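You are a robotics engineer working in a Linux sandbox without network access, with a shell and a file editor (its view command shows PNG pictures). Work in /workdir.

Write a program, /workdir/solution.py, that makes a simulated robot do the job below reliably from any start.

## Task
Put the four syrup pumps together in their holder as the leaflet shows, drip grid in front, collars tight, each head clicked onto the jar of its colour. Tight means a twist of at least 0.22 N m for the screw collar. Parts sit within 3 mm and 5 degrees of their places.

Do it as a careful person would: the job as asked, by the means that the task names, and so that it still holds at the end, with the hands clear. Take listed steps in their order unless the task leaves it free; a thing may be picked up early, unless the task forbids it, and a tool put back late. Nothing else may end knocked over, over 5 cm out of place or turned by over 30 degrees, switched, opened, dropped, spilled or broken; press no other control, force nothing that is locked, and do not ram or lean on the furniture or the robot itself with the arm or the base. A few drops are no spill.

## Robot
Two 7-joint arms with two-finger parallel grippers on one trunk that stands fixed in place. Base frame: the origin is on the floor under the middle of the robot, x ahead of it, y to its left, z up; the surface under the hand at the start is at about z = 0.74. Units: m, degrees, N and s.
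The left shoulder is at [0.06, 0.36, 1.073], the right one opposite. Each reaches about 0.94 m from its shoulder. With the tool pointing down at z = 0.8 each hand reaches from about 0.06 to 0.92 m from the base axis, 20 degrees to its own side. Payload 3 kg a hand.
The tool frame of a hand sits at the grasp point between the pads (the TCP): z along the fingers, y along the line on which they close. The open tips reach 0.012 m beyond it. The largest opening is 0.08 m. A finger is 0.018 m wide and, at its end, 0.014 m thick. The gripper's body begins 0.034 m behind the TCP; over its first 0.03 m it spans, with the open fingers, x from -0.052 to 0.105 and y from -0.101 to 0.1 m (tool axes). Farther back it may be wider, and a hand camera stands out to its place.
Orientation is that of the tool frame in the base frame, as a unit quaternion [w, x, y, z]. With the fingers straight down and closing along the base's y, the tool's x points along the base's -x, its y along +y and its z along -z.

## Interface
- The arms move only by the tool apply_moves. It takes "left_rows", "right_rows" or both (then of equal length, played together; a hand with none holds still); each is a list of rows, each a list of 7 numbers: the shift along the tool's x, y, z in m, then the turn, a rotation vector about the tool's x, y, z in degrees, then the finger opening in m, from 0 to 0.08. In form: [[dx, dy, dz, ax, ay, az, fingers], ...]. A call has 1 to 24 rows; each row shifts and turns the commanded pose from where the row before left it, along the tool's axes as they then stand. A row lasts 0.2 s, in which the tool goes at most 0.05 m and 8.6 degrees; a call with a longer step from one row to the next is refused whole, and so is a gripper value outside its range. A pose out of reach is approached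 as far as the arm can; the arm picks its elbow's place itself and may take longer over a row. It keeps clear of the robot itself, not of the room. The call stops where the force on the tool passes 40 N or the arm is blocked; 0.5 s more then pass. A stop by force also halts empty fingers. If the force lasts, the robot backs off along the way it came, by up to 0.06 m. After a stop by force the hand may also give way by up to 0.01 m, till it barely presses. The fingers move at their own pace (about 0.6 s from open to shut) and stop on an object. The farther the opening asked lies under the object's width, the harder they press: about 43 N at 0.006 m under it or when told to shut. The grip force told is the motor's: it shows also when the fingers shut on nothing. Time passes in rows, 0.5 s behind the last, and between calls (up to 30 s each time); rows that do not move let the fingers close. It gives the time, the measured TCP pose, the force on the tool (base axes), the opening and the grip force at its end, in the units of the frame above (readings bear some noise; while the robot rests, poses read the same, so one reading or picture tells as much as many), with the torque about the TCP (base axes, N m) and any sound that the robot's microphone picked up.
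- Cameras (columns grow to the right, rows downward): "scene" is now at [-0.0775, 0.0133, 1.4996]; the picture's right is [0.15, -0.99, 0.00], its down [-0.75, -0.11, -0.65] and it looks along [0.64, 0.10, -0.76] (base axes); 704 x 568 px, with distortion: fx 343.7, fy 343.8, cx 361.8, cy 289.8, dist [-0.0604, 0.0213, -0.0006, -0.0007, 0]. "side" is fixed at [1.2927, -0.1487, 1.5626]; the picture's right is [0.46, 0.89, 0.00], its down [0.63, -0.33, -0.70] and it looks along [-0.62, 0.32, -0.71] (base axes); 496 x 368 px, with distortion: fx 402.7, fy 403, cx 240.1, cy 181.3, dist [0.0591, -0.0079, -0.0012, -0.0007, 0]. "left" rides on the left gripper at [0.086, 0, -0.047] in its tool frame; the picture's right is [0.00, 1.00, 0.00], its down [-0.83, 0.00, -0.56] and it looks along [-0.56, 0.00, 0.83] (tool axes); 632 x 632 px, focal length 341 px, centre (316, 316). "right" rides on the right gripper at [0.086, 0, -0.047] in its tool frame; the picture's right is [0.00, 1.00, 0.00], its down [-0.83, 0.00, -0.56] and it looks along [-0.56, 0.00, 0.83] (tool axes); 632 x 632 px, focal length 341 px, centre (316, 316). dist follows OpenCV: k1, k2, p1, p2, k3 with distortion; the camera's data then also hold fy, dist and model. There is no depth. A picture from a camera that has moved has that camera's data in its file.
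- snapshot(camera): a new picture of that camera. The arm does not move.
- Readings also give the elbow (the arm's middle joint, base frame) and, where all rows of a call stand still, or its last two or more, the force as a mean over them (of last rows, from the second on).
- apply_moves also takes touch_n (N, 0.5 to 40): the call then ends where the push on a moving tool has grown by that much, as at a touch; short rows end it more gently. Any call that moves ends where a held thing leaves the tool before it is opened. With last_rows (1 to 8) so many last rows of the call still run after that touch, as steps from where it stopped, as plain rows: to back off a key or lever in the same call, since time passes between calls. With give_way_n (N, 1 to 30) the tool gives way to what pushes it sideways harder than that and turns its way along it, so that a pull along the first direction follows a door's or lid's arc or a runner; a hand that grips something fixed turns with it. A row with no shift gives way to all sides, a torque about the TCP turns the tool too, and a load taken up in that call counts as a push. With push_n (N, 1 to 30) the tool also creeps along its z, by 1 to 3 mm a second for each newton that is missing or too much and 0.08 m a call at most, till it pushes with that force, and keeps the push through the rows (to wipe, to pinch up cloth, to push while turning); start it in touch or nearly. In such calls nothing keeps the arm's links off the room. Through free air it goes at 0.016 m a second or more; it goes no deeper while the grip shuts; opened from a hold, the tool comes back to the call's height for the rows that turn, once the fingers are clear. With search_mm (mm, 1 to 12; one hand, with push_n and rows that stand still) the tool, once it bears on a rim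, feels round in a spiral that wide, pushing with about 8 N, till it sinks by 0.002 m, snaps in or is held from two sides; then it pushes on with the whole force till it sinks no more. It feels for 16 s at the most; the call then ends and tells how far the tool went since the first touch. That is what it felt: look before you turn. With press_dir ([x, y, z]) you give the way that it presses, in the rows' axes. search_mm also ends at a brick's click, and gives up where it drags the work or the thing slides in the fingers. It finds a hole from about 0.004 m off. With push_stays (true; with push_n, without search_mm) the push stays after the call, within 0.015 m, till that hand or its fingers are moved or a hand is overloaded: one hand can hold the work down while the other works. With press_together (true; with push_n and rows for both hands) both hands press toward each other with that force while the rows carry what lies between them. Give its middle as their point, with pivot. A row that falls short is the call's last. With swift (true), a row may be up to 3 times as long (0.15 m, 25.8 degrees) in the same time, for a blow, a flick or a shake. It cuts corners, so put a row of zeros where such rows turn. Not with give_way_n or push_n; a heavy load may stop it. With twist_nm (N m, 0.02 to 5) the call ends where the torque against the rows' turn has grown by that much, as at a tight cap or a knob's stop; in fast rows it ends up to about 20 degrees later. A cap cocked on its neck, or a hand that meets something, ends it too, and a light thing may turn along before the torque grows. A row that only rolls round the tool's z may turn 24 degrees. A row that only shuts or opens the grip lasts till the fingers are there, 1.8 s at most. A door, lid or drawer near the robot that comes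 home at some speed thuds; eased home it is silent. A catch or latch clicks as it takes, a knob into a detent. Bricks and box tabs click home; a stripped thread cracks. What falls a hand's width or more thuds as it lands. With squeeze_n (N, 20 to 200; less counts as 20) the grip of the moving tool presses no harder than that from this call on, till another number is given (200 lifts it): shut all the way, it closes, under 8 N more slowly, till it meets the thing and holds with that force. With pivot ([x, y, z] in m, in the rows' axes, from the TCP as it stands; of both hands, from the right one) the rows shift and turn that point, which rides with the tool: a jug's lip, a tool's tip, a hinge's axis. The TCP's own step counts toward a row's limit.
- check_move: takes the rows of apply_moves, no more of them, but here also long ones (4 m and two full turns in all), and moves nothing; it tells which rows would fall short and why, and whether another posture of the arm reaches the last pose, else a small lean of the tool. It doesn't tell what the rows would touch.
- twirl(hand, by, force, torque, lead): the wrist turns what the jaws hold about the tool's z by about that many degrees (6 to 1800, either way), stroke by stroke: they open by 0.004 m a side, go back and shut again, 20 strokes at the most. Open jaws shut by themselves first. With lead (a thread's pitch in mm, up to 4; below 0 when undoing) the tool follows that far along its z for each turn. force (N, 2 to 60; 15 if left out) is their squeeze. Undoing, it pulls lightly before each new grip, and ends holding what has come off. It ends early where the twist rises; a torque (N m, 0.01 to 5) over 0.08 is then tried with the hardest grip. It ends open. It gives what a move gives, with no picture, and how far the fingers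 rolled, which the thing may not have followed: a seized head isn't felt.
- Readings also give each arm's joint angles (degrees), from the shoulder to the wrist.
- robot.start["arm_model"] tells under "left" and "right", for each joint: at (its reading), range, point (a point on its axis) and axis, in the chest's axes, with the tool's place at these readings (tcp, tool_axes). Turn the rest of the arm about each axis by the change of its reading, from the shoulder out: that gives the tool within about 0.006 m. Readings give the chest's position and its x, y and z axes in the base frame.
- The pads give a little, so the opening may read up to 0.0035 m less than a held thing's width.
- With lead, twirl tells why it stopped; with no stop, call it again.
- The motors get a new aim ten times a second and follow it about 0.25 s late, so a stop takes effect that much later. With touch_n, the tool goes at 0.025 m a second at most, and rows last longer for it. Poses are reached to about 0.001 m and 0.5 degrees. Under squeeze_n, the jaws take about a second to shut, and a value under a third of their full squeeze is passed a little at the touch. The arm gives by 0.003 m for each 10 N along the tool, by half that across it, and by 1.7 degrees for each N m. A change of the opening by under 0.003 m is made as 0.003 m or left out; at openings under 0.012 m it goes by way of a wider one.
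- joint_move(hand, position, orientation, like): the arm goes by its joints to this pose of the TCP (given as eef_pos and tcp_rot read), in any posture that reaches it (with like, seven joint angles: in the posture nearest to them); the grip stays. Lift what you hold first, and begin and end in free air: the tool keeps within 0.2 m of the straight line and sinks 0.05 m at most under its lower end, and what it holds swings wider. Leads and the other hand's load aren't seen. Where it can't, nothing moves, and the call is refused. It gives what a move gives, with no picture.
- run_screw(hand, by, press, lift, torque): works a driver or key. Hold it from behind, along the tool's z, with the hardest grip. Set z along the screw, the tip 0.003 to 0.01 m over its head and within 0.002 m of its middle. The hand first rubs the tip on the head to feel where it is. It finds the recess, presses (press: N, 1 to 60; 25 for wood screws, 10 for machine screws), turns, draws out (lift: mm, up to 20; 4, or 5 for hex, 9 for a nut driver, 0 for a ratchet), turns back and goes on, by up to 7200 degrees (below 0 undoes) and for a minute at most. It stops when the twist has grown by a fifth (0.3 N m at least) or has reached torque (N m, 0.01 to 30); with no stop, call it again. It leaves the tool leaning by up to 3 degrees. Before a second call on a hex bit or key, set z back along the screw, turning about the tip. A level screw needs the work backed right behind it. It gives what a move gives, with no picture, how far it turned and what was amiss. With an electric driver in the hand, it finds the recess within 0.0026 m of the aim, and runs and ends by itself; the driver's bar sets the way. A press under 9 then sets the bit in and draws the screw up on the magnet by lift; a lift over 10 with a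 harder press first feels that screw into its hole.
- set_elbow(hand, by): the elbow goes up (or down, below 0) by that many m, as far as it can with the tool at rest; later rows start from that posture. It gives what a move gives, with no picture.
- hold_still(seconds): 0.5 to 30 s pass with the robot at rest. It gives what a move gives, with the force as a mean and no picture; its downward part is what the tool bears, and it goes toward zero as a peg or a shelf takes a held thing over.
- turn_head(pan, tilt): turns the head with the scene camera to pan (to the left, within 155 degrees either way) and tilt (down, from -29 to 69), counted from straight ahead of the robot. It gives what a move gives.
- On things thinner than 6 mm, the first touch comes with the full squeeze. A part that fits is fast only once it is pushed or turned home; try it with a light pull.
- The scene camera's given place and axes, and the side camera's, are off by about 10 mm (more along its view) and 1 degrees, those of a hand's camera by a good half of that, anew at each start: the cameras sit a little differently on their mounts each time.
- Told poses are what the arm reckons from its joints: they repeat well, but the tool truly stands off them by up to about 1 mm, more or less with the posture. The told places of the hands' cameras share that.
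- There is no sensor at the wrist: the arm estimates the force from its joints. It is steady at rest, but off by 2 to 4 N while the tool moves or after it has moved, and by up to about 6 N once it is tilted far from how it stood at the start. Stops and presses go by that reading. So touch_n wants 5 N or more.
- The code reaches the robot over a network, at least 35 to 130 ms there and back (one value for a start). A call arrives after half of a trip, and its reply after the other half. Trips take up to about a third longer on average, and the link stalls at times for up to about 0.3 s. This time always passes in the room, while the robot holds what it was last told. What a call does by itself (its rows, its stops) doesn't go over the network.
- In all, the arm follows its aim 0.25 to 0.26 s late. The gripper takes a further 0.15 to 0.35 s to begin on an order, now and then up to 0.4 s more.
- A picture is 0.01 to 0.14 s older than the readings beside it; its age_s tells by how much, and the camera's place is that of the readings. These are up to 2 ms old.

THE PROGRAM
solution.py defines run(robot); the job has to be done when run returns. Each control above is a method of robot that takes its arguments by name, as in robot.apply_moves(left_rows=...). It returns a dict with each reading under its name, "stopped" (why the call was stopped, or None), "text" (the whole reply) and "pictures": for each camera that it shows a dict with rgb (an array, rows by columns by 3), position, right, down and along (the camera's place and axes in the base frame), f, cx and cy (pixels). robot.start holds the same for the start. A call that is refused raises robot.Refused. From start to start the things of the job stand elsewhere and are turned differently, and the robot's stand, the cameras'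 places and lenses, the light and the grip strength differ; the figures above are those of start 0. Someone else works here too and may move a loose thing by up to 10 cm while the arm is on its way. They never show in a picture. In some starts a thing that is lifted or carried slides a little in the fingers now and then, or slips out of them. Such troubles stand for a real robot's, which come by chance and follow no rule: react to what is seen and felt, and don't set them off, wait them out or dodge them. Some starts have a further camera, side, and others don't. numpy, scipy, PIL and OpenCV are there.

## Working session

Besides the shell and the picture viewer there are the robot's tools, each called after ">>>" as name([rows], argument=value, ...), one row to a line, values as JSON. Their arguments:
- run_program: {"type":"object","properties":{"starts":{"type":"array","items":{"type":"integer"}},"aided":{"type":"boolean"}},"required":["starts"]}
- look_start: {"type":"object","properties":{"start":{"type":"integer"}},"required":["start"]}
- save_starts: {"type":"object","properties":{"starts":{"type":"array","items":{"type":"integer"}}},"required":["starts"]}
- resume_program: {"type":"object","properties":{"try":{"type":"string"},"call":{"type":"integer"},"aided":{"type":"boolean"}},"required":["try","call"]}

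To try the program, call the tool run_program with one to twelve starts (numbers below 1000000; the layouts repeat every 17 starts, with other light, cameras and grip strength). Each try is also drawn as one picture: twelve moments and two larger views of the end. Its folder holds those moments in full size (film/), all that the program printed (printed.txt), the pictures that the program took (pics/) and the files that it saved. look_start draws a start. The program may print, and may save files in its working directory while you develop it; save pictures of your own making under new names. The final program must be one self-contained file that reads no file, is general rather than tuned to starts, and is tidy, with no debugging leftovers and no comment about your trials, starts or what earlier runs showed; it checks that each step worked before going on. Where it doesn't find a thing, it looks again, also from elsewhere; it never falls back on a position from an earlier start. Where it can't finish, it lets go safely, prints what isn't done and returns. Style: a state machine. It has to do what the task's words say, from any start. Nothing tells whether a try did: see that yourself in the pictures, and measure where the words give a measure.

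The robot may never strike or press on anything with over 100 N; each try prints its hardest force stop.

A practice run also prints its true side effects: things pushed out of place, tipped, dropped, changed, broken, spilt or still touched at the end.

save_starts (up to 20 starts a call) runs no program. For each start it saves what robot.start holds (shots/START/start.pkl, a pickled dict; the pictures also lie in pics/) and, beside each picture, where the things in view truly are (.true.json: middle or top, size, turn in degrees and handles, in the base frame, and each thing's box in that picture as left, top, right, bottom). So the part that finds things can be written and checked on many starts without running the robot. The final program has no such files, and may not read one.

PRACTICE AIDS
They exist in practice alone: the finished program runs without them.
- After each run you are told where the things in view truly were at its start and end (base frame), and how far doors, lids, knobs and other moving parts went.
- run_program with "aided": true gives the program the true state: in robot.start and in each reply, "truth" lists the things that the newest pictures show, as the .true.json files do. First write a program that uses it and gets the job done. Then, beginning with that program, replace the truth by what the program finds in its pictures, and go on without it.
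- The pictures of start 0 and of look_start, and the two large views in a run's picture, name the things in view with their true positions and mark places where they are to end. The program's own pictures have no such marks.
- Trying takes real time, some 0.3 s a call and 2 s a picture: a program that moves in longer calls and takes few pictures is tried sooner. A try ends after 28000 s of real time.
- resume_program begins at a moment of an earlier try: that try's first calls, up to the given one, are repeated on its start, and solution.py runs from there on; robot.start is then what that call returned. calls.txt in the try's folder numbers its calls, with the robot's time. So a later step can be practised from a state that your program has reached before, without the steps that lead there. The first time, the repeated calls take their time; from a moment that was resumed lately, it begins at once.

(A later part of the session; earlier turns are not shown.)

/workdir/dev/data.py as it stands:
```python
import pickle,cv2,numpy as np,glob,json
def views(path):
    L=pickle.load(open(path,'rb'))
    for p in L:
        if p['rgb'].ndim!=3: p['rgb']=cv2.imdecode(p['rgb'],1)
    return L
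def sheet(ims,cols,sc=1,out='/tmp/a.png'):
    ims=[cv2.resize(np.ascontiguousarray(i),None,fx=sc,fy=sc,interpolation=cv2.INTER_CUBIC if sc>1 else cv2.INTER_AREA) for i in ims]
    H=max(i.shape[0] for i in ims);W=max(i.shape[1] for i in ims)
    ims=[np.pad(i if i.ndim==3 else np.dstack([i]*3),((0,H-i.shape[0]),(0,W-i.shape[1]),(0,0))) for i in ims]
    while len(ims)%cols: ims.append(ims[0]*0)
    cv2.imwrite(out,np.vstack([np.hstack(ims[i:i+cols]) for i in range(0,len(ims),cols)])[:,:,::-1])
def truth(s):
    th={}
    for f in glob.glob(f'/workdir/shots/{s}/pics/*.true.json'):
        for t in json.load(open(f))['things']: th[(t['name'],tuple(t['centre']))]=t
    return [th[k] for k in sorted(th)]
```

```bash
cd /workdir; cat src/e_plan.py
```

```text
# ---------------------------------------------------------------- arms and clearance

TIGHT, CLEAR = 0.002, 0.012  # the least gaps at work and on the way
LINK_RADIUS = 0.07
LOOK_Z = 0.89  # an empty hand travels and looks from here or higher, above every loose thing


class Arm:
    """The kinematics of one arm, for many poses at once."""

    def __init__(self, model, chest):
        self.at, self.limits = np.radians(model["at"]), np.radians(model["range"]).T
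        self.limits[0, 3] = math.radians(29)  # a straighter elbow follows badly
        self.axes, self.points = unit(model["axis"]) @ chest[:3, :3].T, apply(chest, model["point"])
        self.tool = chest @ make_pose(model["tcp"], Rotation.from_matrix(np.transpose(model["tool_axes"])).as_matrix())

    def forward(self, joints):
        """The tool's places and axes, and the joints' places and axes."""
        rotation, origin, points, axes = np.tile(np.eye(3), (len(joints), 1, 1)), np.zeros(3), [], []
        for point, axis, change in zip(self.points, self.axes, (joints - self.at).T[..., None, None]):
            points.append(origin + rotation @ point)
            axes.append(rotation @ axis)
            cross = np.cross(np.eye(3), axis)
            rotation = rotation @ (np.eye(3) + np.sin(change) * cross + (1 - np.cos(change)) * (cross @ cross))
            origin = points[-1] - rotation @ point
        return origin + rotation @ self.tool[:3, 3], rotation @ self.tool[:3, :3], np.stack(points, 1), np.stack(axes, 1)

    def might_reach(self, pose):
        return np.linalg.norm(pose[:3, 3] - 0.21 * pose[:3, 2] - self.points[0]) < 0.81

    def within_reach(self, pose, height):
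        """A pose lifted to at least a height, and drawn in as far as that puts it out of reach."""
        lifted = shift(z=max(0, height - pose[2, 3])) @ pose
        before, after = (apply(tool, -0.21 * Z) - self.points[0] for tool in (pose, lifted))
        excess = np.linalg.norm(after) - max(0.77, np.linalg.norm(before))
        return shift(*-1.5 * max(0, excess) * unit(after * (1, 1, 0))) @ lifted

    def solve(self, poses):
        """For each pose: the joint angles with the elbow up, how strained they are (infinite out
        of reach), and the middles of balls that cover forearm and wrist."""
        goal, aim = poses[:, :3, 3], poses[:, :3, :3]
        flange = goal - 0.21 * aim[..., 2]
        joints = np.tile(np.radians([0, 15, 0, 100, 0, 60, 0]), (len(poses), 1))
        joints[:, 0] = self.axes[0, 2] * np.arctan2(*(flange - self.points[0]).T[1::-1])
        joints[:, 6] = np.sign(self.axes[6] @ self.tool[:3, 2]) * spin(self.forward(joints)[1].swapaxes(1, 2) @ aim)
        for _ in range(16):
            place, rotation, points, axes = self.forward(joints)
            error = np.c_[goal - place, 0.15 * np.cross(rotation, aim, axis=1).sum(2)]
            rates = np.concatenate([np.cross(axes, place[:, None] - points), 0.3 * axes], axis=2)
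            pull = joints * (0, 0, -0.3, 0, -0.1, 0, 0)
            rest = error[..., None] - rates.swapaxes(1, 2) @ pull[..., None]
            step = pull + (rates @ np.linalg.solve(rates.swapaxes(1, 2) @ rates + 1e-4 * np.eye(6), rest))[..., 0]
            joints += step / np.maximum(1, abs(step).max(1, keepdims=True) / 0.4)
        middle = self.limits[:, 6].mean()
        joints[:, 6] = (joints[:, 6] - middle + math.pi) % (2 * math.pi) - math.pi + middle
        margin = np.degrees(np.minimum(joints - self.limits[0], self.limits[1] - joints))
        strain = ((np.maximum(0, 1 - margin / 25) ** 2).sum(1) + np.maximum(0, 1 - abs(joints[:, 5]) / 0.45) ** 2
                  + 0.4 * (joints[:, [2, 4]] ** 2).sum(1))
        strain[(margin.min(1) < 4) | (np.linalg.norm(error, axis=1) > 0.003)] = np.inf
        wrist, forearm, side = points[:, 5], points[:, 3] - points[:, 5], 0.06 * axes[:, 5]
        balls = [flange, *(wrist + share * forearm for share in (0, 0.25, 0.5, 0.75, 1)),
                 *(wrist + share * forearm + sign * side for share in (0, 0.25) for sign in (-1, 1))]
        return joints, strain, np.stack(balls, 1)


def spin(rotations):
    """The part of rotations that is a turn about z, in radians."""
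    return np.arctan2(rotations[..., 1, 0] - rotations[..., 0, 1], rotations[..., 0, 0] + rotations[..., 1, 1])


class Room:
    """The things that a hand, its arm and its load must keep clear of."""

    def __init__(self, things):
        self.cloud = np.vstack([apply(thing.pose, thing.shape.cloud) for thing in things if thing.pose is not None])
        self.tree = KDTree(self.cloud)
        self.rows = np.ascontiguousarray(self.cloud.T, np.float32)

    def gap(self, pose, boxes):
        """How far boxes that ride on a pose stay from the things, up to CLEAR."""
        low, high = np.array(boxes, np.float32).swapaxes(0, 1)[..., None]
        pose = pose.astype(np.float32)
        local = pose[:3, :3].T @ (self.rows - pose[:3, 3:])
        local = local[:, ((local > low.min(0) - CLEAR) & (local < high.max(0) + CLEAR)).all(0)]
        outside = np.maximum(low - local, local - high)
        return (np.linalg.norm(np.maximum(outside, 0), axis=1) + np.minimum(outside.max(1), 0)).min(initial=CLEAR)

    def fits_arm(self, balls):
        return (balls[..., 2].min() > TABLE_Z + LINK_RADIUS + CLEAR
                and np.isinf(self.tree.query(balls, distance_upper_bound=LINK_RADIUS + CLEAR)[0]).all())


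def height_of(pose, boxes):
    """How far boxes that ride on a pose stay above the table."""
    return pose[2, 3] + (np.array(boxes) * pose[2, :3]).min(1).sum(1).min() - TABLE_Z


def distance_over_table(a, b):
    return float(np.linalg.norm(a[:2, 3] - b[:2, 3]))


def raised(tool, by):
    """A tool pose higher up, such that the fingers slide off what stands between them."""
    up = Z - tool[2, 1] * tool[:3, 1]
    return shift(*(by * up / up[2])) @ tool


def hover(tool):
    return shift(z=max(LOOK_Z - tool[2, 3], 0.07) - 0.03) @ raised(tool, 0.03)


def arc(a, b, long_way):
    """Poses from a to b, turning about the vertical the short or the long way round."""
    yaw = math.degrees(spin(b[:3, :3] @ a[:3, :3].T))
    yaw -= long_way * math.copysign(360, yaw)
    shares = np.linspace(0, 1, 2 + int(max(distance(a, b) / 0.02, max(abs(yaw), angle(a, b)) / 6)))
    poses = blend(a, make_pose(b[:3, 3], (turn(Z, -yaw) @ b)[:3, :3]), shares)
    poses[:, :3, :3] = Rotation.from_rotvec(np.outer(shares * math.radians(yaw), Z)).as_matrix() @ poses[:, :3, :3]
    return poses


# ---------------------------------------------------------------- grasps and seats

SYMMETRY = {"grid": 180, "jar": 90, "body": 15, "collar": 15, "head": 360}  # turns about z that change nothing
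SEAT_Z = {"grid": FLOOR, "jar": FLOOR, "body": 0.093, "collar": 0.101, "head": 0.140}  # a collar's on the thread's start
AIM_RISE = {"grid": 0.045, "jar": 0.045, "body": 0.108, "collar": 0.068, "head": 0.030}  # where a part is still clear
GRID_DROP = 0.0175  # the holder's block keeps the fingers from going lower


@dataclass(eq=False)
class Grasp:
    pose: np.ndarray  # the tool's, in the frame of the held thing
    width: float
    cost: float
    fitting: bool = True  # whether it can bring the part into its seat
    slack: float = 0.014  # how much wider the fingers open
    swing: np.ndarray = None  # how the thing turns as the fingers shut on it askew

    @property
    def opening(self):
        return self.width + self.slack


def body_grasps(step):
    """Across stem, chamber or tube, or lengthwise on the rim of the flange."""
    sites = ((0.051, 0.0114, 0.0, (0, 0.003)), (0.055, 0.0114, 0.5, (0, 0.003)), (-0.001, 0.022, 0.0, (0.002, 0.004, 0.007)),
             (-0.009, 0.022, 0.2, (0.002, 0.004, 0.007)), (-0.04, 0.008, 1.5, (0.004, 0.007)))
    for (along, width, cost, backs), pitch in itertools.product(sites, range(-150, 151, step)):
        for back in backs:
            pose = downward((0, 0, along), 0, pitch) @ shift(z=-back)
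            yield Grasp(pose, width, cost + 120 * back, along > 0 and abs(pitch) < 91)
    for side in (90, -90):
        yield Grasp(shift(0.024, 0, 0.0165) @ turn(Y, -90) @ turn(Z, side), 0.003, 1.2, False)


def top_grasps(kind):
    """From above, with the fingertips of a leaning hand as deep as a straight one's."""
    tip, width, most = {"grid": (0.013, 0.050, 20), "jar": (0.068, 0.056, 50), "collar": (0.012, 0.044, 40),
                        "head": (0.005, 0.032, 50)}[kind]
    for pitch, slack in itertools.product(range(-most, most + 1, 10), (0.014, 0.008)):
        height = tip + 0.012 * math.cos(math.radians(pitch)) + 0.009 * math.sin(math.radians(abs(pitch)))
        cost = abs(pitch) / 30 + 100 * (0.014 - slack)
        if kind == "grid":
            for aside, roll in itertools.product(np.arange(-0.12, 0.13, 0.03), range(-10, 11, 5)):
                pose = turn(Z, 90) @ shift(aside, 0, height - 0.0003 * abs(roll)) @ turn(X, roll)
                yield Grasp(pose @ downward((0, 0, 0), 0, pitch), width, cost + 25 * abs(aside) + abs(roll) / 6, slack=slack)
        else:
            for yaw in (0, -25, 25) if kind == "head" else (0,):
                yield Grasp(downward((0, 0, height), yaw, pitch), width, cost + abs(yaw) / 60, slack=slack)


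@functools.cache
def grasps(name, fine):
    """The ways to hold a part that keep the rest of the hand off it.  The fine ones are for a
    pump body that lies in a tight place."""
    thing = Thing(name, np.eye(4))
    own, step = Room([thing]), 5 if fine else min(SYMMETRY[thing.kind], 180)

    def clear(pose, opening):
        return own.gap(pose, HAND_BOXES) > 0.003 and own.gap(pose, finger_boxes(opening)) > 0.0005

    found = [replace(grasp, pose=turn(Z, yaw) @ grasp.pose)
             for grasp in (body_grasps(step) if thing.kind == "body" else top_grasps(thing.kind))
             if clear(grasp.pose, grasp.width + 0.005) for yaw in range(0, 360, step)]
    if not fine:
        return found
    lying = [grasp for grasp in found if grasp.pose[0, 2] < -0.55 and abs(grasp.pose[0, 1]) < 0.2]
    askew = []
    for grasp, skew in itertools.product(lying, (-30, -20, -10, 10, 20, 30)):
        along = shift(z=grasp.pose[2, 3])
        swing = along @ turn(X, skew) @ inverse(along)
        askew.append(Grasp(grasp.pose, grasp.width, grasp.cost + abs(skew) / 20, False, 0.014 + abs(skew) / 2500, swing))
    return lying + [grasp for grasp in askew if clear(grasp.swing @ grasp.pose, grasp.opening - 0.004)]


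def squared(thing, pose):
    """The same pose, but a round thing rolled about its axis so that its y lies level."""
    return pose @ turn(Z, heading(pose[2, :3])) if SYMMETRY[thing.kind] < 90 and lean(pose) > 20 else pose


def corner_first(target, grasp):
    """A jar's poses into its pocket: it dips one corner in, finds the pocket's corner with it,
    and straightens up there."""
    stiff = target[:3, :3] @ np.rint(grasp.pose[:3, 1])
    soft = np.cross(stiff, Z)
    corner = make_pose(target[:3, 3] + JAR_HALF * (soft + stiff))
    steps = ((-4, -4, 8, 8), (-4, -4, -4.5, 8), (3, -2, -4.5, 8), (3, 2.5, -4.5, 8), (3.4, 2.5, -4.5, 6), (3.8, 2.5, -4.5, 4),
             (4.2, 2.5, -4.5, 2), (4.5, 2.5, -4.5, 0), (4.5, 2, -7, 0), (0, 0, -12, 0))  # mm from the rim's corner, lean
    return [shift(*((a * soft + b * stiff + up * Z) / 1000 + (BLOCK_TOP - FLOOR) * Z)) @ corner
            @ turn(np.cross(Z, soft + stiff), tilt) @ inverse(corner) @ target for a, b, up, tilt in steps]


# ---------------------------------------------------------------- planning

@dataclass(eq=False)
class Move:
    """A hand's work: the poses in which it does it and, if it moves a thing, how and where to."""
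    hand: str
    poses: list
    opening: float
    cost: float = 0.0
    thing: Thing = None
    grasp: Grasp = None
    target: np.ndarray = None
    seat: str = None  # a flavour or "tray"; None if the thing is put on the table

    @property
    def aim(self):
        """The tool's pose just above the target."""
        return shift(z=AIM_RISE[self.thing.kind] if self.seat else 0.025) @ self.target @ self.grasp.pose


def boxes_of(thing):
    return [(solid.low, solid.high) for solid in thing.shape.solids]


class Planner:
    """Finds moves among the things as they stand now; one of them is the thing to work on."""

    def __init__(self, arms, things, table, thing=None):
        self.arms, self.table, self.thing = arms, table, thing
        self.room = Room([other for other in things if other is not thing])
        self.whole = Room(things)

    def rank(self, moves, most):
        """The best of the moves that the arms reach and have room for."""
        able = []
        for hand, arm in self.arms.items():
            own = [move for move in moves if move.hand == hand and arm.might_reach(move.poses[0])
                   and height_of(move.poses[0], finger_boxes(move.opening)) >= TIGHT]
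            if own:
                _, strain, balls = arm.solve(np.array([pose for move in own for pose in move.poses]))
                ends = np.cumsum([len(move.poses) for move in own])[:-1]
                for move, strains, links in zip(own, np.split(strain, ends), np.split(balls, ends)):
                    tool = move.poses[0]
                    able.append((move.cost + strains.max() + 1.5 * (1 + tool[2, 2]) + 3 * abs(tool[2, 1]), move, links))
        found = []
        for cost, move, links in sorted(able, key=lambda entry: entry[0]):
            if len(found) >= most and cost > found[most - 1].cost or math.isinf(cost):
                break
            boxes = HAND_BOXES + finger_boxes(move.opening)
            gap = min(CLEAR, height_of(move.poses[0], HAND_BOXES))
            for pose in move.poses:
                gap = min(gap, self.room.gap(pose, boxes)) if gap >= TIGHT else gap
            if gap >= TIGHT and self.room.fits_arm(links):
                bisect.insort(found, replace(move, cost=cost + 0.005 / gap - 0.005 / CLEAR), key=cost_of)
        return found[:most]

    def holds(self, pose, fitting, fine=False):
        """The moves that take the thing where it has this pose."""
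        pose, moves = squared(self.thing, pose), []
        for grasp in grasps(self.thing.name, fine):
            held = pose if grasp.swing is None else pose @ grasp.swing
            tool = held @ grasp.pose
            if tool[2, 2] < -0.4 and abs(tool[2, 1]) < 0.4 and (grasp.fitting or not fitting):
                poses = [tool, raised(tool, 0.03), hover(tool)]
                moves += [Move(hand, poses, grasp.opening, grasp.cost, self.thing, grasp) for hand in HANDS]
        return [move for move in self.rank(moves, 600) if move.grasp.swing is None
                or self.room.gap(pose @ move.grasp.swing, boxes_of(self.thing)) > TIGHT]

    def placings(self, holds, targets):
        """The moves that bring the held thing to one of the targets, pairs of seat and pose."""
        kind, moves = self.thing.kind, []
        turns = np.array([turn(Z, yaw) for yaw in range(0, 360, SYMMETRY[kind])])
        for hold, (seat, pose) in itertools.product(holds, targets):
            tools = shift(z=GRID_DROP * (seat == "tray")) @ pose @ turns @ hold.grasp.pose
            for k in np.flatnonzero((tools[:, 2, 2] < 0.1) & (abs(tools[:, 2, 1]) < 0.2)):
                turning = abs(spin(tools[k, :3, :3] @ hold.poses[0][:3, :3].T))
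                move = replace(hold, target=pose @ turns[k], seat=seat, opening=hold.grasp.width + 0.01,
                               cost=hold.cost + 0.1 * turning + 0.5 * distance(tools[k], hold.poses[0]))
                move.poses = [tools[k], move.aim]
                if seat and kind == "jar":
                    move.poses.append(corner_first(move.target, move.grasp)[3] @ move.grasp.pose)
                moves.append(move)
        return self.rank(moves, 4)

    def way(self, hand, start, end, opening, grasp=None):
        """Legs that lead up, across and down from one tool pose to another, as low as is safe.
        With a grasp, the hand carries the thing."""
        boxes, arm = HAND_BOXES + finger_boxes(opening), self.arms[hand]
        room = self.room if grasp else self.whole
        riders = [(np.eye(4), boxes)] + ([(inverse(grasp.pose), boxes_of(self.thing))] if grasp else [])
        lowest = max(min(start[2, 3], end[2, 3]), 0 if grasp else LOOK_Z)
        for height in np.arange(lowest, 1.2, 0.025):
            a, b = (arm.within_reach(pose, height) for pose in (start, end))
            for long_way in (False, True):
                legs = [arc(start, a, False), arc(a, b, long_way), arc(b, end, False)]
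                joints, strain, balls = arm.solve(np.vstack(legs))
                if np.isinf(strain[2:]).any() or abs(np.diff(joints, axis=0)).max() > 0.6:
                    continue
                across = [pose for pose in (*legs[0], *legs[2]) if min(distance_over_table(pose, start),
                                                                        distance_over_table(pose, end)) > 0.002]
                if (room.fits_arm(balls[2:]) and all(room.gap(pose, boxes) > TIGHT for pose in (*legs[0][2:], *legs[2]))
                        and all(min(room.gap(pose @ at, parts), height_of(pose @ at, parts)) >= CLEAR
                                for pose in (*legs[1], *across) for at, parts in riders)):
                    return legs
                break
        return None

    def transfers(self, holds, targets):
        """Pairs of a move that takes the thing and one that sets it down, with a way between."""
        for first in range(0, len(holds), 12):
            for placing in self.placings(holds[first:first + 12], targets):
                hold = next(hold for hold in holds if hold.grasp is placing.grasp and hold.hand == placing.hand)
                if self.way(hold.hand, hold.poses[1], placing.aim, placing.opening, hold.grasp):
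                    yield hold, placing

    def direct(self, pose, seats):
        """Transfers that bring the thing from a pose to one of the seats."""
        return self.transfers(self.holds(pose, True), seats)

    def patches(self, goal):
        """Free places on the table, the handiest on the way to a goal first.  Each is given as
        the targets that lay the thing down there."""
        thing, tree = self.thing, KDTree(self.room.cloud[:, :2])
        spots = np.array(list(itertools.product(np.arange(0.3, 0.9, 0.02), np.arange(-0.6, 0.6, 0.02))))
        edge = np.array([cv2.pointPolygonTest(self.table, tuple(spot), True) for spot in spots])
        rest = (LYING if thing.kind == "body" else np.eye(4)) @ shift(*-thing.shape.middle * (1, 1, 0))
        ways = [turn(Z, yaw) @ rest for yaw in range(0, 360 if thing.kind == "body" else SYMMETRY[thing.kind], 30)]
        outlines = np.array([apply(way, thing.shape.cloud[::len(thing.shape.cloud) // 25])[:, :2] for way in ways])
        free = np.minimum(tree.query(spots[:, None, None] + outlines, distance_upper_bound=0.1)[0].min(2),
                          edge[:, None] - thing.shape.radius)
        cost = (np.linalg.norm(spots - thing.middle[:2], axis=1) + np.linalg.norm(spots - goal[:2], axis=1)
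                + 6 * np.maximum(0, 0.08 - free.mean(1)) + 2 * np.maximum(0, abs(spots[:, 0] - 0.55) - 0.1))
        cost[free.max(1) < 0.03] = np.inf
        while np.isfinite(cost.min()):
            best = cost.argmin()
            cost[np.linalg.norm(spots - spots[best], axis=1) < 0.1] = np.inf
            yield [(None, shift(*spots[best], TABLE_Z) @ way) for way, room in zip(ways, free[best]) if room >= 0.03]

    def relays(self, holds, seats):
        """Transfers to a free place from which the thing can be brought to one of the seats."""
        goal = np.mean([pose[:3, 3] for _, pose in seats], axis=0)
        for targets in itertools.islice(self.patches(goal), 8 * bool(holds)):
            for hold, placing in itertools.islice(self.transfers(holds, targets), 3):
                if next(self.direct(placing.target, seats), None):
                    yield hold, placing

    def presses(self, pose, drag=np.zeros(3)):
        """The moves that set the fingertips on the middle of the grid and may drag it."""
        moves = []
        for hand, yaw, pitch in itertools.product(HANDS, (0, 180), range(-30, 31, 10)):
            tool = pose @ downward((0, 0, GRID_TOP), yaw, pitch)
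            tool = shift(z=pose[2, 3] + GRID_TOP - TABLE_Z - height_of(tool, finger_boxes(0.04))) @ tool
            moves.append(Move(hand, [tool, shift(*drag) @ tool, hover(tool)], 0.04, abs(pitch) / 15, self.thing,
                              target=shift(*drag) @ pose))
        return self.rank(moves, 4)

    def slides(self, seats):
        """Presses that drag the grid to where it can be taken, each with the cost of that."""
        pose, found = self.thing.pose, []
        least = min(0.004, self.room.gap(pose, boxes_of(self.thing)))
        for across, along in itertools.product(np.arange(-0.04, 0.041, 0.01), (0, -0.05, 0.05)):
            drag = pose[:3, :3] @ (across, along, 0)
            if drag.any() and all(self.room.gap(shift(*share * drag) @ pose, boxes_of(self.thing)) >= least - 0.001
                                  for share in (0.5, 1)):
                onward = next(self.direct(shift(*drag) @ pose, seats), None)
                if onward:
                    found += [replace(move, cost=move.cost + onward[1].cost + 20 * np.linalg.norm(drag))
                              for move in self.presses(pose, drag)]
        return sorted(found, key=cost_of)


def cost_of(move):
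    return move.cost
```

```bash
cd /workdir/dev; ls; cat off.py; cat t6.py; cat p1.py; cat p3.py
```

```text
ba.py
base.py
data.py
e1.py
e2.py
e3.py
e4.py
e5.py
e6.py
e7.py
e8.py
e9.py
meas.py
off.py
p1.py
p2.py
p3.py
show.py
sol.py
t1.py
t10.py
t11.py
t2.py
t3.py
t4.py
t5.py
t6.py
t7.py
t8.py
t9.py
top.py
xh.py
xh2.py
import sys,glob,pickle,time,json,importlib,os
sys.path.insert(0,'/workdir/dev')
import numpy as np, cv2
from data import views as rawviews, sheet, truth
src=''.join(open(f).read() for f in sorted(glob.glob('/workdir/src/?_*.py')))
open('/workdir/dev/sol.py','w').write(src)
from sol import *
import sol
def qpose(st,h): return make_pose(st[h+'_eef_pos'],Rotation.from_quat(st[h+'_tcp_rot'],scalar_first=True).as_matrix())
def loadviews(s,cal=True):
    L=rawviews(f'/workdir/ds/s{s}.pkl'); mounts={}
    V=[View(p,p['hand'],qpose(p['state'],p['hand']),p['state'][p['hand']+'_opening'],mounts) for p in L]
    if cal:
        if os.path.exists(f'/workdir/ds/m{s}.pkl'): mounts.update(pickle.load(open(f'/workdir/ds/m{s}.pkl','rb')))
        else:
            c,r=pickle.load(open(f'/workdir/ds/c{s}.pkl','rb'))
            for i in (0,1): mounts[V[i].hand]=inverse(V[i].told)@make_pose(c[i],r[i])
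        for v in V: v.update()
    return V,mounts
COL={'straw':'red','pinea':'yellow','mint ':'green','grape':'purple'}
def truthings(T):
    out=[]
    for t in T:
        n=t['name']; c=np.array(t['centre']); yaw=t['yaw']
        if 'jar' in n: out.append(Thing(COL[n[:5]]+' jar',make_pose(c-[0,0,.052])@turn(Z,yaw)))
        elif 'head' in n: out.append(Thing(n.split()[0]+' head',make_pose(c-[0,0,.014])@turn(Z,yaw-90)@shift(-.022)))
        elif 'collar' in n: out.append(Thing('collar',make_pose(c-[0,0,.009])))
        elif 'grid' in n: out.append(Thing('grid',make_pose(c-[0,0,.01])@turn(Z,yaw-90)))
        elif 'body' in n: out.append(Thing('body',make_pose(c)@turn(Z,yaw-90)@turn(Y,t['tilt'])@shift(z=.008)))
    return out
def overlay(v,things,sc=1,crop=None,others=None):
    im=cv2.resize(v.rgb,None,fx=sc,fy=sc,interpolation=cv2.INTER_CUBIC); 
    m=cv2.resize(v.free,None,fx=sc,fy=sc,interpolation=cv2.INTER_NEAREST); im[m==0]=im[m==0]*0.6+40
    for t in things:
        if t.pose is None: continue
        p,o,c=outline(v,t,t.pose,[u for u in (others or things) if u is not t and u.pose is not None])
        for uv in (v.project(p)[0]+0.5)*sc-0.5: im[int(np.clip(round(uv[1]),0,im.shape[0]-1)),int(np.clip(round(uv[0]),0,im.shape[1]-1))]=(0,255,255)
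    if crop is not None:
        c=np.clip((v.project(np.array(crop[0]))[0]*sc).astype(int),crop[1],632*sc-crop[1]); im=im[c[1]-crop[1]:c[1]+crop[1],c[0]-crop[1]:c[0]+crop[1]]
    return im
from off import *
for s in map(int,sys.argv[1:]):
    V,m=loadviews(s); T=truthings(truth(s)); t0=time.time()
    vol=Volume(V,(0.2,-0.8),(1.08,0.8),[]); known=[]; tab=vol.table_outline(); vol.keep_within(tab); print(s,end=' ')
    for name,n in [('holder',1),('leaflet',1),('stand',1)]+[(c+' jar',1) for c in FLAVOURS]+[('grid',1)]+[(c+' head',1) for c in FLAVOURS]+[('collar',4),('body',4)]:
        if name=='body': vol=Volume(V,(0.2,-0.8),(1.08,0.8),known); vol.keep_within(tab)
        F=find(vol,name,n,V,known); out=[]
        for f in F:
            u=Thing(name,f.pose)
            e=min([np.linalg.norm(u.middle-w.middle)*1e3 for w in T if w.name==name]+[999])
            out.append('%d'%(f.quality*100)+('!%d'%e if e>3 and e!=999 else ''))
            known.append(u); vol.take(u)
        print(u.kind[:2] if name[:3] in('hol','lea','sta','red','gri','col','bod') else '',*out,end=' ')
    print('t',round(time.time()-t0,1),flush=True)
    pickle.dump([(t.name,t.pose) for t in known],open(f'../ds/w{s}.pkl','wb'))
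    pickle.dump(tab,open(f'../ds/tab{s}.pkl','wb'))
from off import *
np.set_printoptions(precision=3,suppress=True,linewidth=170)
def world(s):
    st=pickle.load(open(f'../shots/{s}/start.pkl','rb')); chest=make_pose(st['chest position'],np.transpose(st['chest axes']))
    arms={h:Arm(st['arm_model'][h],chest) for h in HANDS}
    return arms,[Thing(n,p) for n,p in pickle.load(open(f'../ds/w{s}.pkl','rb'))],pickle.load(open(f'../ds/tab{s}.pkl','rb'))
def desc(m):
    t=m.poses[0]; return '%s lean%.0f roll%.0f c%.1f'%(m.hand[0],180-lean(t),np.degrees(np.arcsin(t[2,1])),m.cost)
if __name__=='__main__':
  for s in map(int,sys.argv[1:]):
    arms,K,tab=world(s); H=K[0]; t0=time.time(); out=[]
    def seats(kind,free,name):
        if kind=='grid': return [('tray',H.pose@shift(TRAY_MIDDLE,0,FLOOR))]
        return [(f,H.pose@shift(0,POCKETS[f],SEAT_Z[kind])) for f in free if kind in('body','collar') or name.startswith(f)]
    G=[k for k in K if k.kind=='grid'][0]
    def relay(t,S):
        P=Planner(arms,K,tab,t); r=next(P.relays(P.holds(t.pose,False),S),None)
        if t.kind=='body' and (not r or r[0].cost>3):
            q=next(P.relays(P.holds(t.pose,False,True),S),None)
            if q and (not r or q[0].cost<r[0].cost): r=q
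        return r
    def rd(r): return '[%s at%s%s]'%(desc(r[0]),(r[0].grasp.pose[:3,3]*1e3).round().astype(int),'' if r[0].grasp.swing is None else ' skew%.0f'%angle(r[0].grasp.swing,np.eye(4)))
    for b in [k for k in K if k.kind=='body']:
        low=Thing('body',shift(z=-0.004)@b.pose)
        loc=apply(inverse(H.pose)@b.pose,b.shape.cloud)
        if overlap(low,G)>0 or ((loc[:,0]>-0.04)&(loc[:,0]<0.104)&(abs(loc[:,1])<0.183)).any() or not Planner(arms,K,tab,b).holds(b.pose,True):
            r=relay(b,seats('body',FLAVOURS,'body'))
            if r: b.pose=r[1].target; out.append('aside'+rd(r))
            else: out.append('ASIDE FAIL %s'%b.middle)
    for kind in SYMMETRY:
        free=list(FLAVOURS); todo=[k for k in K if k.kind==kind]; out.append('|'+kind); n=0
        while todo and n<9:
            r=None; n+=1
            for t in todo:
                r=next(Planner(arms,K,tab,t).direct(t.pose,seats(kind,free,t.name)),None)
                if r: break
            if kind=='grid' and (not r or r[1].cost>5.5) and n==1:
                q=Planner(arms,K,tab,t).slides(seats(kind,free,t.name))
                if q: out.append('SLIDE%s'%((inverse(t.pose)@q[0].target)[:2,3])); t.pose=q[0].target; continue
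            if r:
                t.pose=r[1].target; todo.remove(t); free=[f for f in free if f!=r[1].seat]; out.append('%.1f'%r[1].cost+(rd(r) if kind=='grid' else ''))
                if kind=='collar': t.pose=shift(z=-0.006)@t.pose
                continue
            for t in todo:
                r=relay(t,seats(kind,free,t.name))
                if r: break
            if r: t.pose=r[1].target; out.append('RELAY'+rd(r))
            else: out.append('FAIL %s'%[t.middle for t in todo]); break
    print(s,*out,'t %.0f'%(time.time()-t0),flush=True)
from p1 import *
cases=[(1,[0.935,-0.288]),(3,[0.917,-0.235]),(9,[0.857,-0.177]),(11,[0.812,-0.174]),(12,[0.908,-0.18]),(13,[0.9,-0.297]),(15,[0.882,-0.319])]
for s,p in cases[int(sys.argv[1])::2]:
    arms,K,tab=world(s); b=min([k for k in K if k.kind=='body'],key=lambda k:np.linalg.norm(k.middle[:2]-p))
    P=Planner(arms,K,tab,b); pose=squared(b,b.pose); res={}
    def test(key,tools,op,info):
        tools=np.array(tools); ok=np.isfinite(arms['right'].solve(tools)[1]); boxes=HAND_BOXES+finger_boxes(op)
        for t,i,o in zip(tools,info,ok):
            if o and height_of(t,boxes)>0.002:
                g=P.room.gap(t,boxes)
                if g>res.get(key,(-1,))[0]: res[key]=(round(float(g),4),i)
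    for skew in (0,15,30,45,60):
      for name,al,w in (('stem',0.055,0.0114),('ch',0,0.022),('tube',-0.066,0.008)):
        T=[];I=[]
        for sk in {skew,-skew}:
          c=apply(pose,(0,0,al)); q=shift(*c)@turn(Z,sk)@shift(*-c)@pose
          for yaw in (0,180):
            for roll in range(-20,21,5):
              for pitch in range(-150,151,5):
                t=q@downward((0,0,al),yaw+roll,pitch)@shift(z=-0.007*(name!='stem')-0.002)
                if t[2,2]<-0.4: T.append(t); I.append((sk,roll,round(180-lean(t))))
        test((name,skew),T,w+0.014+skew/2500,I)
    T=[pose@turn(Z,r)@shift(0.024,0,0.0165)@turn(Y,-90)@turn(Z,sd) for r in np.arange(-60,60,2.5) for sd in(90,-90)]
    test('flange',T,0.017,[round(180-lean(t)) for t in T])
    print(s,{k:v for k,v in res.items() if v[0]>0.001})
```

```bash
cd /workdir/dev; cat base.py; cat xh2.py; cat e9.py | head -120
```

```text
import numpy as np, cv2, pickle, time, math
from scipy.spatial.transform import Rotation as Rot
def qmat(q): return Rot.from_quat([q[1],q[2],q[3],q[0]]).as_matrix()
def matq(R):
    q=Rot.from_matrix(R).as_quat(); return [float(q[3]),float(q[0]),float(q[1]),float(q[2])]
def rot(axis,deg):
    a=np.array(axis,float); return Rot.from_rotvec(a/np.linalg.norm(a)*np.radians(deg)).as_matrix()
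DOWN=np.diag([-1.,1,-1])
def down(yaw=0,pitch=0): return rot([0,0,1],yaw)@rot([0,1,0],-pitch)@DOWN
class X:
    def __init__(s,robot):
        s.r=robot; s.last=robot.start; s.n=0
        s.grip={h:min(0.08,robot.start[h+'_opening']) for h in('left','right')}
    def pose(s,h): return np.array(s.last[h+'_eef_pos']),qmat(s.last[h+'_tcp_rot'])
    def call(s,name,**k):
        t=time.time(); r=getattr(s.r,name)(**k); 
        if 'left_eef_pos' in r: s.last=r
        return r
    def rows(s,h,p,R,g,step=0.045,ang=8):
        p0,R0=s.pose(h); p=np.array(p,float)
        rv=Rot.from_matrix(R0.T@R).as_rotvec()
        n=max(1,int(np.ceil(np.linalg.norm(p-p0)/step)),int(np.ceil(np.degrees(np.linalg.norm(rv))/ang)))
        out=[];Rc=R0
        for i in range(n):
            d=Rc.T@(p-p0)/n
            out.append([*map(float,d),*map(float,np.degrees(rv)/n),float(g)]); Rc=Rc@Rot.from_rotvec(rv/n).as_matrix()
        return out
    def go(s,h,p,R,g=None,step=0.045,ang=8,**k):
        if g is not None: s.grip[h]=g
        rows=s.rows(h,p,R,s.grip[h],step,ang)
        for i in range(0,len(rows),24):
            r=s.call('apply_moves',**{h+'_rows':rows[i:i+24]},**k)
            if r['stopped']: print('stopped',r['stopped']); break
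        p1,R1=s.pose(h)
        if s.n: print('go',h,np.round(p,4),'err',np.round(p1-p,4),round(np.degrees(Rot.from_matrix(R1.T@R).magnitude()),2),r[h+'_joint angles'],'F',r[h+'_force'],'op',r[h+'_opening'])
        return r
    def snap(s,c,name):
        r=s.call('snapshot',camera=c); p=r['pictures'][c]
        p=dict(p); p['state']={k:v for k,v in s.last.items() if k not in('pictures',)}
        pickle.dump(p,open(name+'.pkl','wb')); return p
CA=np.radians(34.25); CAMR=np.array([[0,1,0],[-np.cos(CA),0,-np.sin(CA)],[-np.sin(CA),0,np.cos(CA)]]).T; CAMP=np.array([0.0856,0,-0.0465])
def lookat(pt,dist,yaw,pitch,lift=0):
    R=down(yaw,pitch); d=R@CAMR@[0,np.sin(np.radians(lift)),np.cos(np.radians(lift))]
    return np.array(pt)-dist*d-R@CAMP,R
def mksnap(robot,x,log):
    def snap(h,tag=''):
        r=robot.snapshot(camera=h); p=dict(r['pictures'][h]); p['rgb']=cv2.imencode('.png',p['rgb'])[1]
        p['hand']=h; p['tag']=tag; p['state']={k:v for k,v in x.last.items() if k not in('pictures','truth','text')}; log.append(p)
        pickle.dump(log,open('log.pkl','wb'))
    return snap
class Y(X):
    def __init__(s,robot):
        super().__init__(robot); s.cmd={h:s.pose(h) for h in('left','right')}
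    def sync(s,h): s.cmd[h]=s.pose(h)
    def go(s,h,p,R,g=None,step=0.045,ang=8,**k):
        if g is not None: s.grip[h]=g
        p0,R0=s.cmd[h]; p=np.array(p,float); rv=Rot.from_matrix(R0.T@R).as_rotvec()
        n=max(1,int(np.ceil(np.linalg.norm(p-p0)/step)),int(np.ceil(np.degrees(np.linalg.norm(rv))/ang)))
        fr=[1/n]*n
        if np.linalg.norm(p-p0)/n>0.012: fr=fr[:-1]+[.5/n,.3/n,.2/n]
        rows=[];Rc=R0
        for f in fr:
            rows.append([*map(float,Rc.T@(p-p0)*f),*map(float,np.degrees(rv)*f),float(s.grip[h])]); Rc=Rc@Rot.from_rotvec(rv*f).as_matrix()
        s.cmd[h]=(p,R)
        for i in range(0,len(rows),24):
            r=s.call('apply_moves',**{h+'_rows':rows[i:i+24]},**k)
            if r['stopped']: print('stopped',r['stopped'][:50]); s.sync(h); break
        return r
def tools(robot):
    x=Y(robot); log=[]; snap=mksnap(robot,x,log)
    def tr(name,cam='side',near=None,show=True):
        r=robot.snapshot(camera=cam)
        L=[(t['centre'],t['yaw'],t['tilt'],t['foot_top_z']) for t in r['truth'] if name in t['name']]
        if near is not None: L=sorted(L,key=lambda t:np.linalg.norm(np.array(t[0])[:2]-near[:2]))[:1]
        if show: print('  ',name,L)
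        return L
    def grip(h,g,**k):
        x.grip[h]=g; r=x.call('apply_moves',**{h+'_rows':[[0,0,0,0,0,0,g]]},**k); print('grip',r[h+'_opening'],r[h+'_gripper_force'],r['time']); return r
    def say(r,h): print('  >',r['time'],r[h+'_eef_pos'],r[h+'_force'],r[h+'_ft_torque'],r[h+'_opening'],r[h+'_joint angles'][-1],[l for l in r['text'].split('\n') if not l.startswith(('left_','right_','chest','head','time','left j','right j','stops so'))])
    return x,snap,tr,grip,say
def run(robot):
    x,snap,tr,grip,say=tools(robot)
    x.go('right',[0.5,-0.35,1.05],down())
    h='left'; G=np.array([0.752,0.006]); T=np.array([0.5835,0.0495])
    x.go(h,[*G,1.0],down(-89),0.062); x.sync(h); x.go(h,[*G,0.80],down(-89)); x.go(h,[*G,0.765],down(-89),step=0.005); grip(h,0); snap(h)
    x.go(h,[*G,0.83],down(-89),step=0.01); x.go(h,[*T,0.83],down(-90)); tr('grid'); snap(h)
    e=np.array([0.0015,0.0025])
    x.go(h,[*(T+e),0.786],down(-90),step=0.004); tr('grid'); snap(h)
    grip(h,0.058); tr('grid'); x.go(h,[*T,0.86],down(-90)); snap(h)
    x.go(h,[*T,0.86],down(0),0.04); snap(h)
    for d in ((-0.004,-0.004),(0,-0.004),(-0.003,0)):
        x.go(h,[*T,0.79],down(0))
        say(x.go(h,[*T,0.772],down(0),step=0.001,touch_n=6),h); p,R=x.pose(h); L=tr('grid')
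        if L[0][3][1]<0.7648: break
        x.go(h,p+[0,0,-0.002],R); say(x.go(h,p+[*d,-0.003],R,step=0.001),h); tr('grid')
        x.go(h,p+[*d,0.01],R); tr('grid')
    x.go(h,[*T,0.86],down(0),0.04); snap(h)
```

View /workdir/start0/pics/000_scene.png

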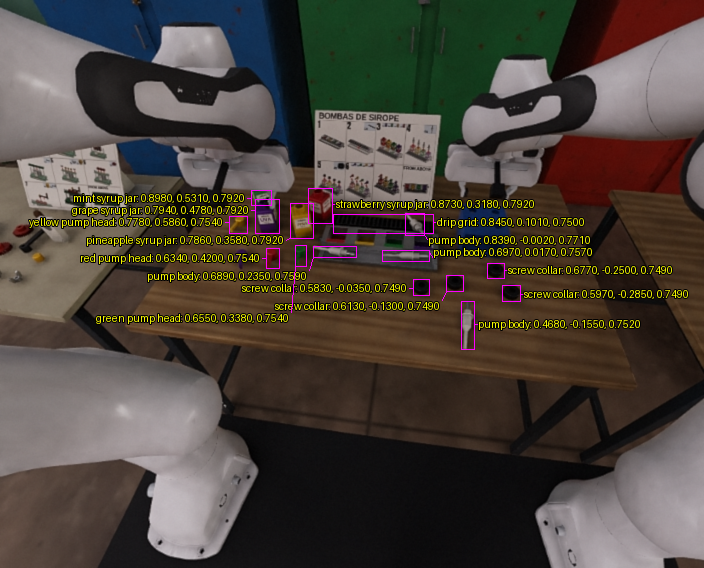

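```bash
cd /workdir/dev; cat e8.py | head -80; cat ../runs/021_start24/calls.txt | head -8; ls ../runs/021_start24 ../runs/021_start24/film; cat top.py
```

```text
def run(robot):
    x,snap,tr,grip,say=tools(robot)
    J=np.array([0.655,-0.0855]); h='left'
    tr('purple',cam='left')
    for f in (6,10,15,20,26):
        r=x.call('apply_moves',left_rows=[[0,0,0,0,0,0,0]]*5,push_n=f); say(r,h); tr('purple',cam='left'); 
    tr('body',cam='left',near=J)
    x.sync(h); x.grip[h]=0; p,R=x.pose(h)
    say(x.go(h,p+[0,0,0.001],R),h)
    for i in range(3):
        say(x.go(h,p+[0,0,0.002+0.001*i],R),h); tr('purple',cam='left'); tr('grape',cam='left')
    x.go(h,p,R)
    r=x.go(h,p,rot([0,0,1],8)@R); say(r,h); tr('purple',cam='left');tr('body',cam='left',near=J);tr('grape',cam='left')
    r=x.go(h,p,R)
    grip(h,0.05); x.go(h,p+[0,0,0.08],R); snap(h); tr('purple',cam='left')
1 2.2 s apply_moves
2 5.5 s apply_moves
3 7.5 s apply_moves
4 9.7 s apply_moves
5 11.7 s apply_moves
6 11.8 s snapshot
7 13.8 s apply_moves
8 15.6 s apply_moves
../runs/021_start24:
calls.txt
film
film.png
log.pkl
pics
printed.txt
solution.py

../runs/021_start24/film:
00_0s.png
01_6s.png
02_6s.png
03_12s.png
04_19s.png
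05_19s.png
06_25s.png
07_25s.png
08_31s.png
09_39s.png
10_39s.png
11_41s.png
from off import *
CC={'red':(220,40,40),'yellow':(230,190,30),'green':(40,170,70),'purple':(140,70,200),'blue':(50,90,220),'white':(245,245,245),'black':(20,20,20),'metal':(255,120,255),None:(140,140,150)}
def top(K,lo=(0.3,-0.62),hi=(1.0,0.35),sc=520,tool=None,text=''):
    im=np.zeros((int((hi[0]-lo[0])*sc),int((hi[1]-lo[1])*sc),3),np.uint8); im[:]=(110,80,50)
    px=lambda P:np.rint(np.c_[(hi[1]-P[:,1])*sc,(hi[0]-P[:,0])*sc]).astype(np.int32)
    S=[(apply(t.pose,s.corners),s.colour,t) for t in K if t.pose is not None for s in t.shape.solids]
    for P,c,t in sorted(S,key=lambda e:e[0][:,2].max()+0.05*(e[2].kind=='body')):
        col=CC[c] if c or t.kind!='holder' else (lambda g:(g,g,g))(int(70+3000*(P[:,2].max()-.74)))
        cv2.fillConvexPoly(im,cv2.convexHull(px(P)),col if t.kind!='leaflet' else (170,200,200))
    if tool is not None:
        for l,h in HAND_BOXES[:5]+finger_boxes(tool[1]): cv2.polylines(im,[cv2.convexHull(px(apply(tool[0],list(itertools.product(*zip(l,h))))))],True,(0,255,255))
    for y in (0.36,-0.36): cv2.circle(im,tuple(px(np.array([[0.06,y]]))[0].tolist()),int(0.79*sc),(0,0,0))
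    cv2.putText(im,text,(4,18),0,.7,(255,255,0),2); return np.pad(im,((1,1),(1,1),(0,0)))
if __name__=='__main__':
    ims=[]
    for s in map(int,sys.argv[1:]):
        K=[Thing(n,p) for n,p in pickle.load(open(f'../ds/w{s}.pkl','rb'))]
        y=np.mean([k.middle[1] for k in K if k.kind in('body','holder','stand')])
        ims.append(top(K,(0.42,y-0.42),(1.0,y+0.42),text=str(s)))
    sheet(ims,4)
```

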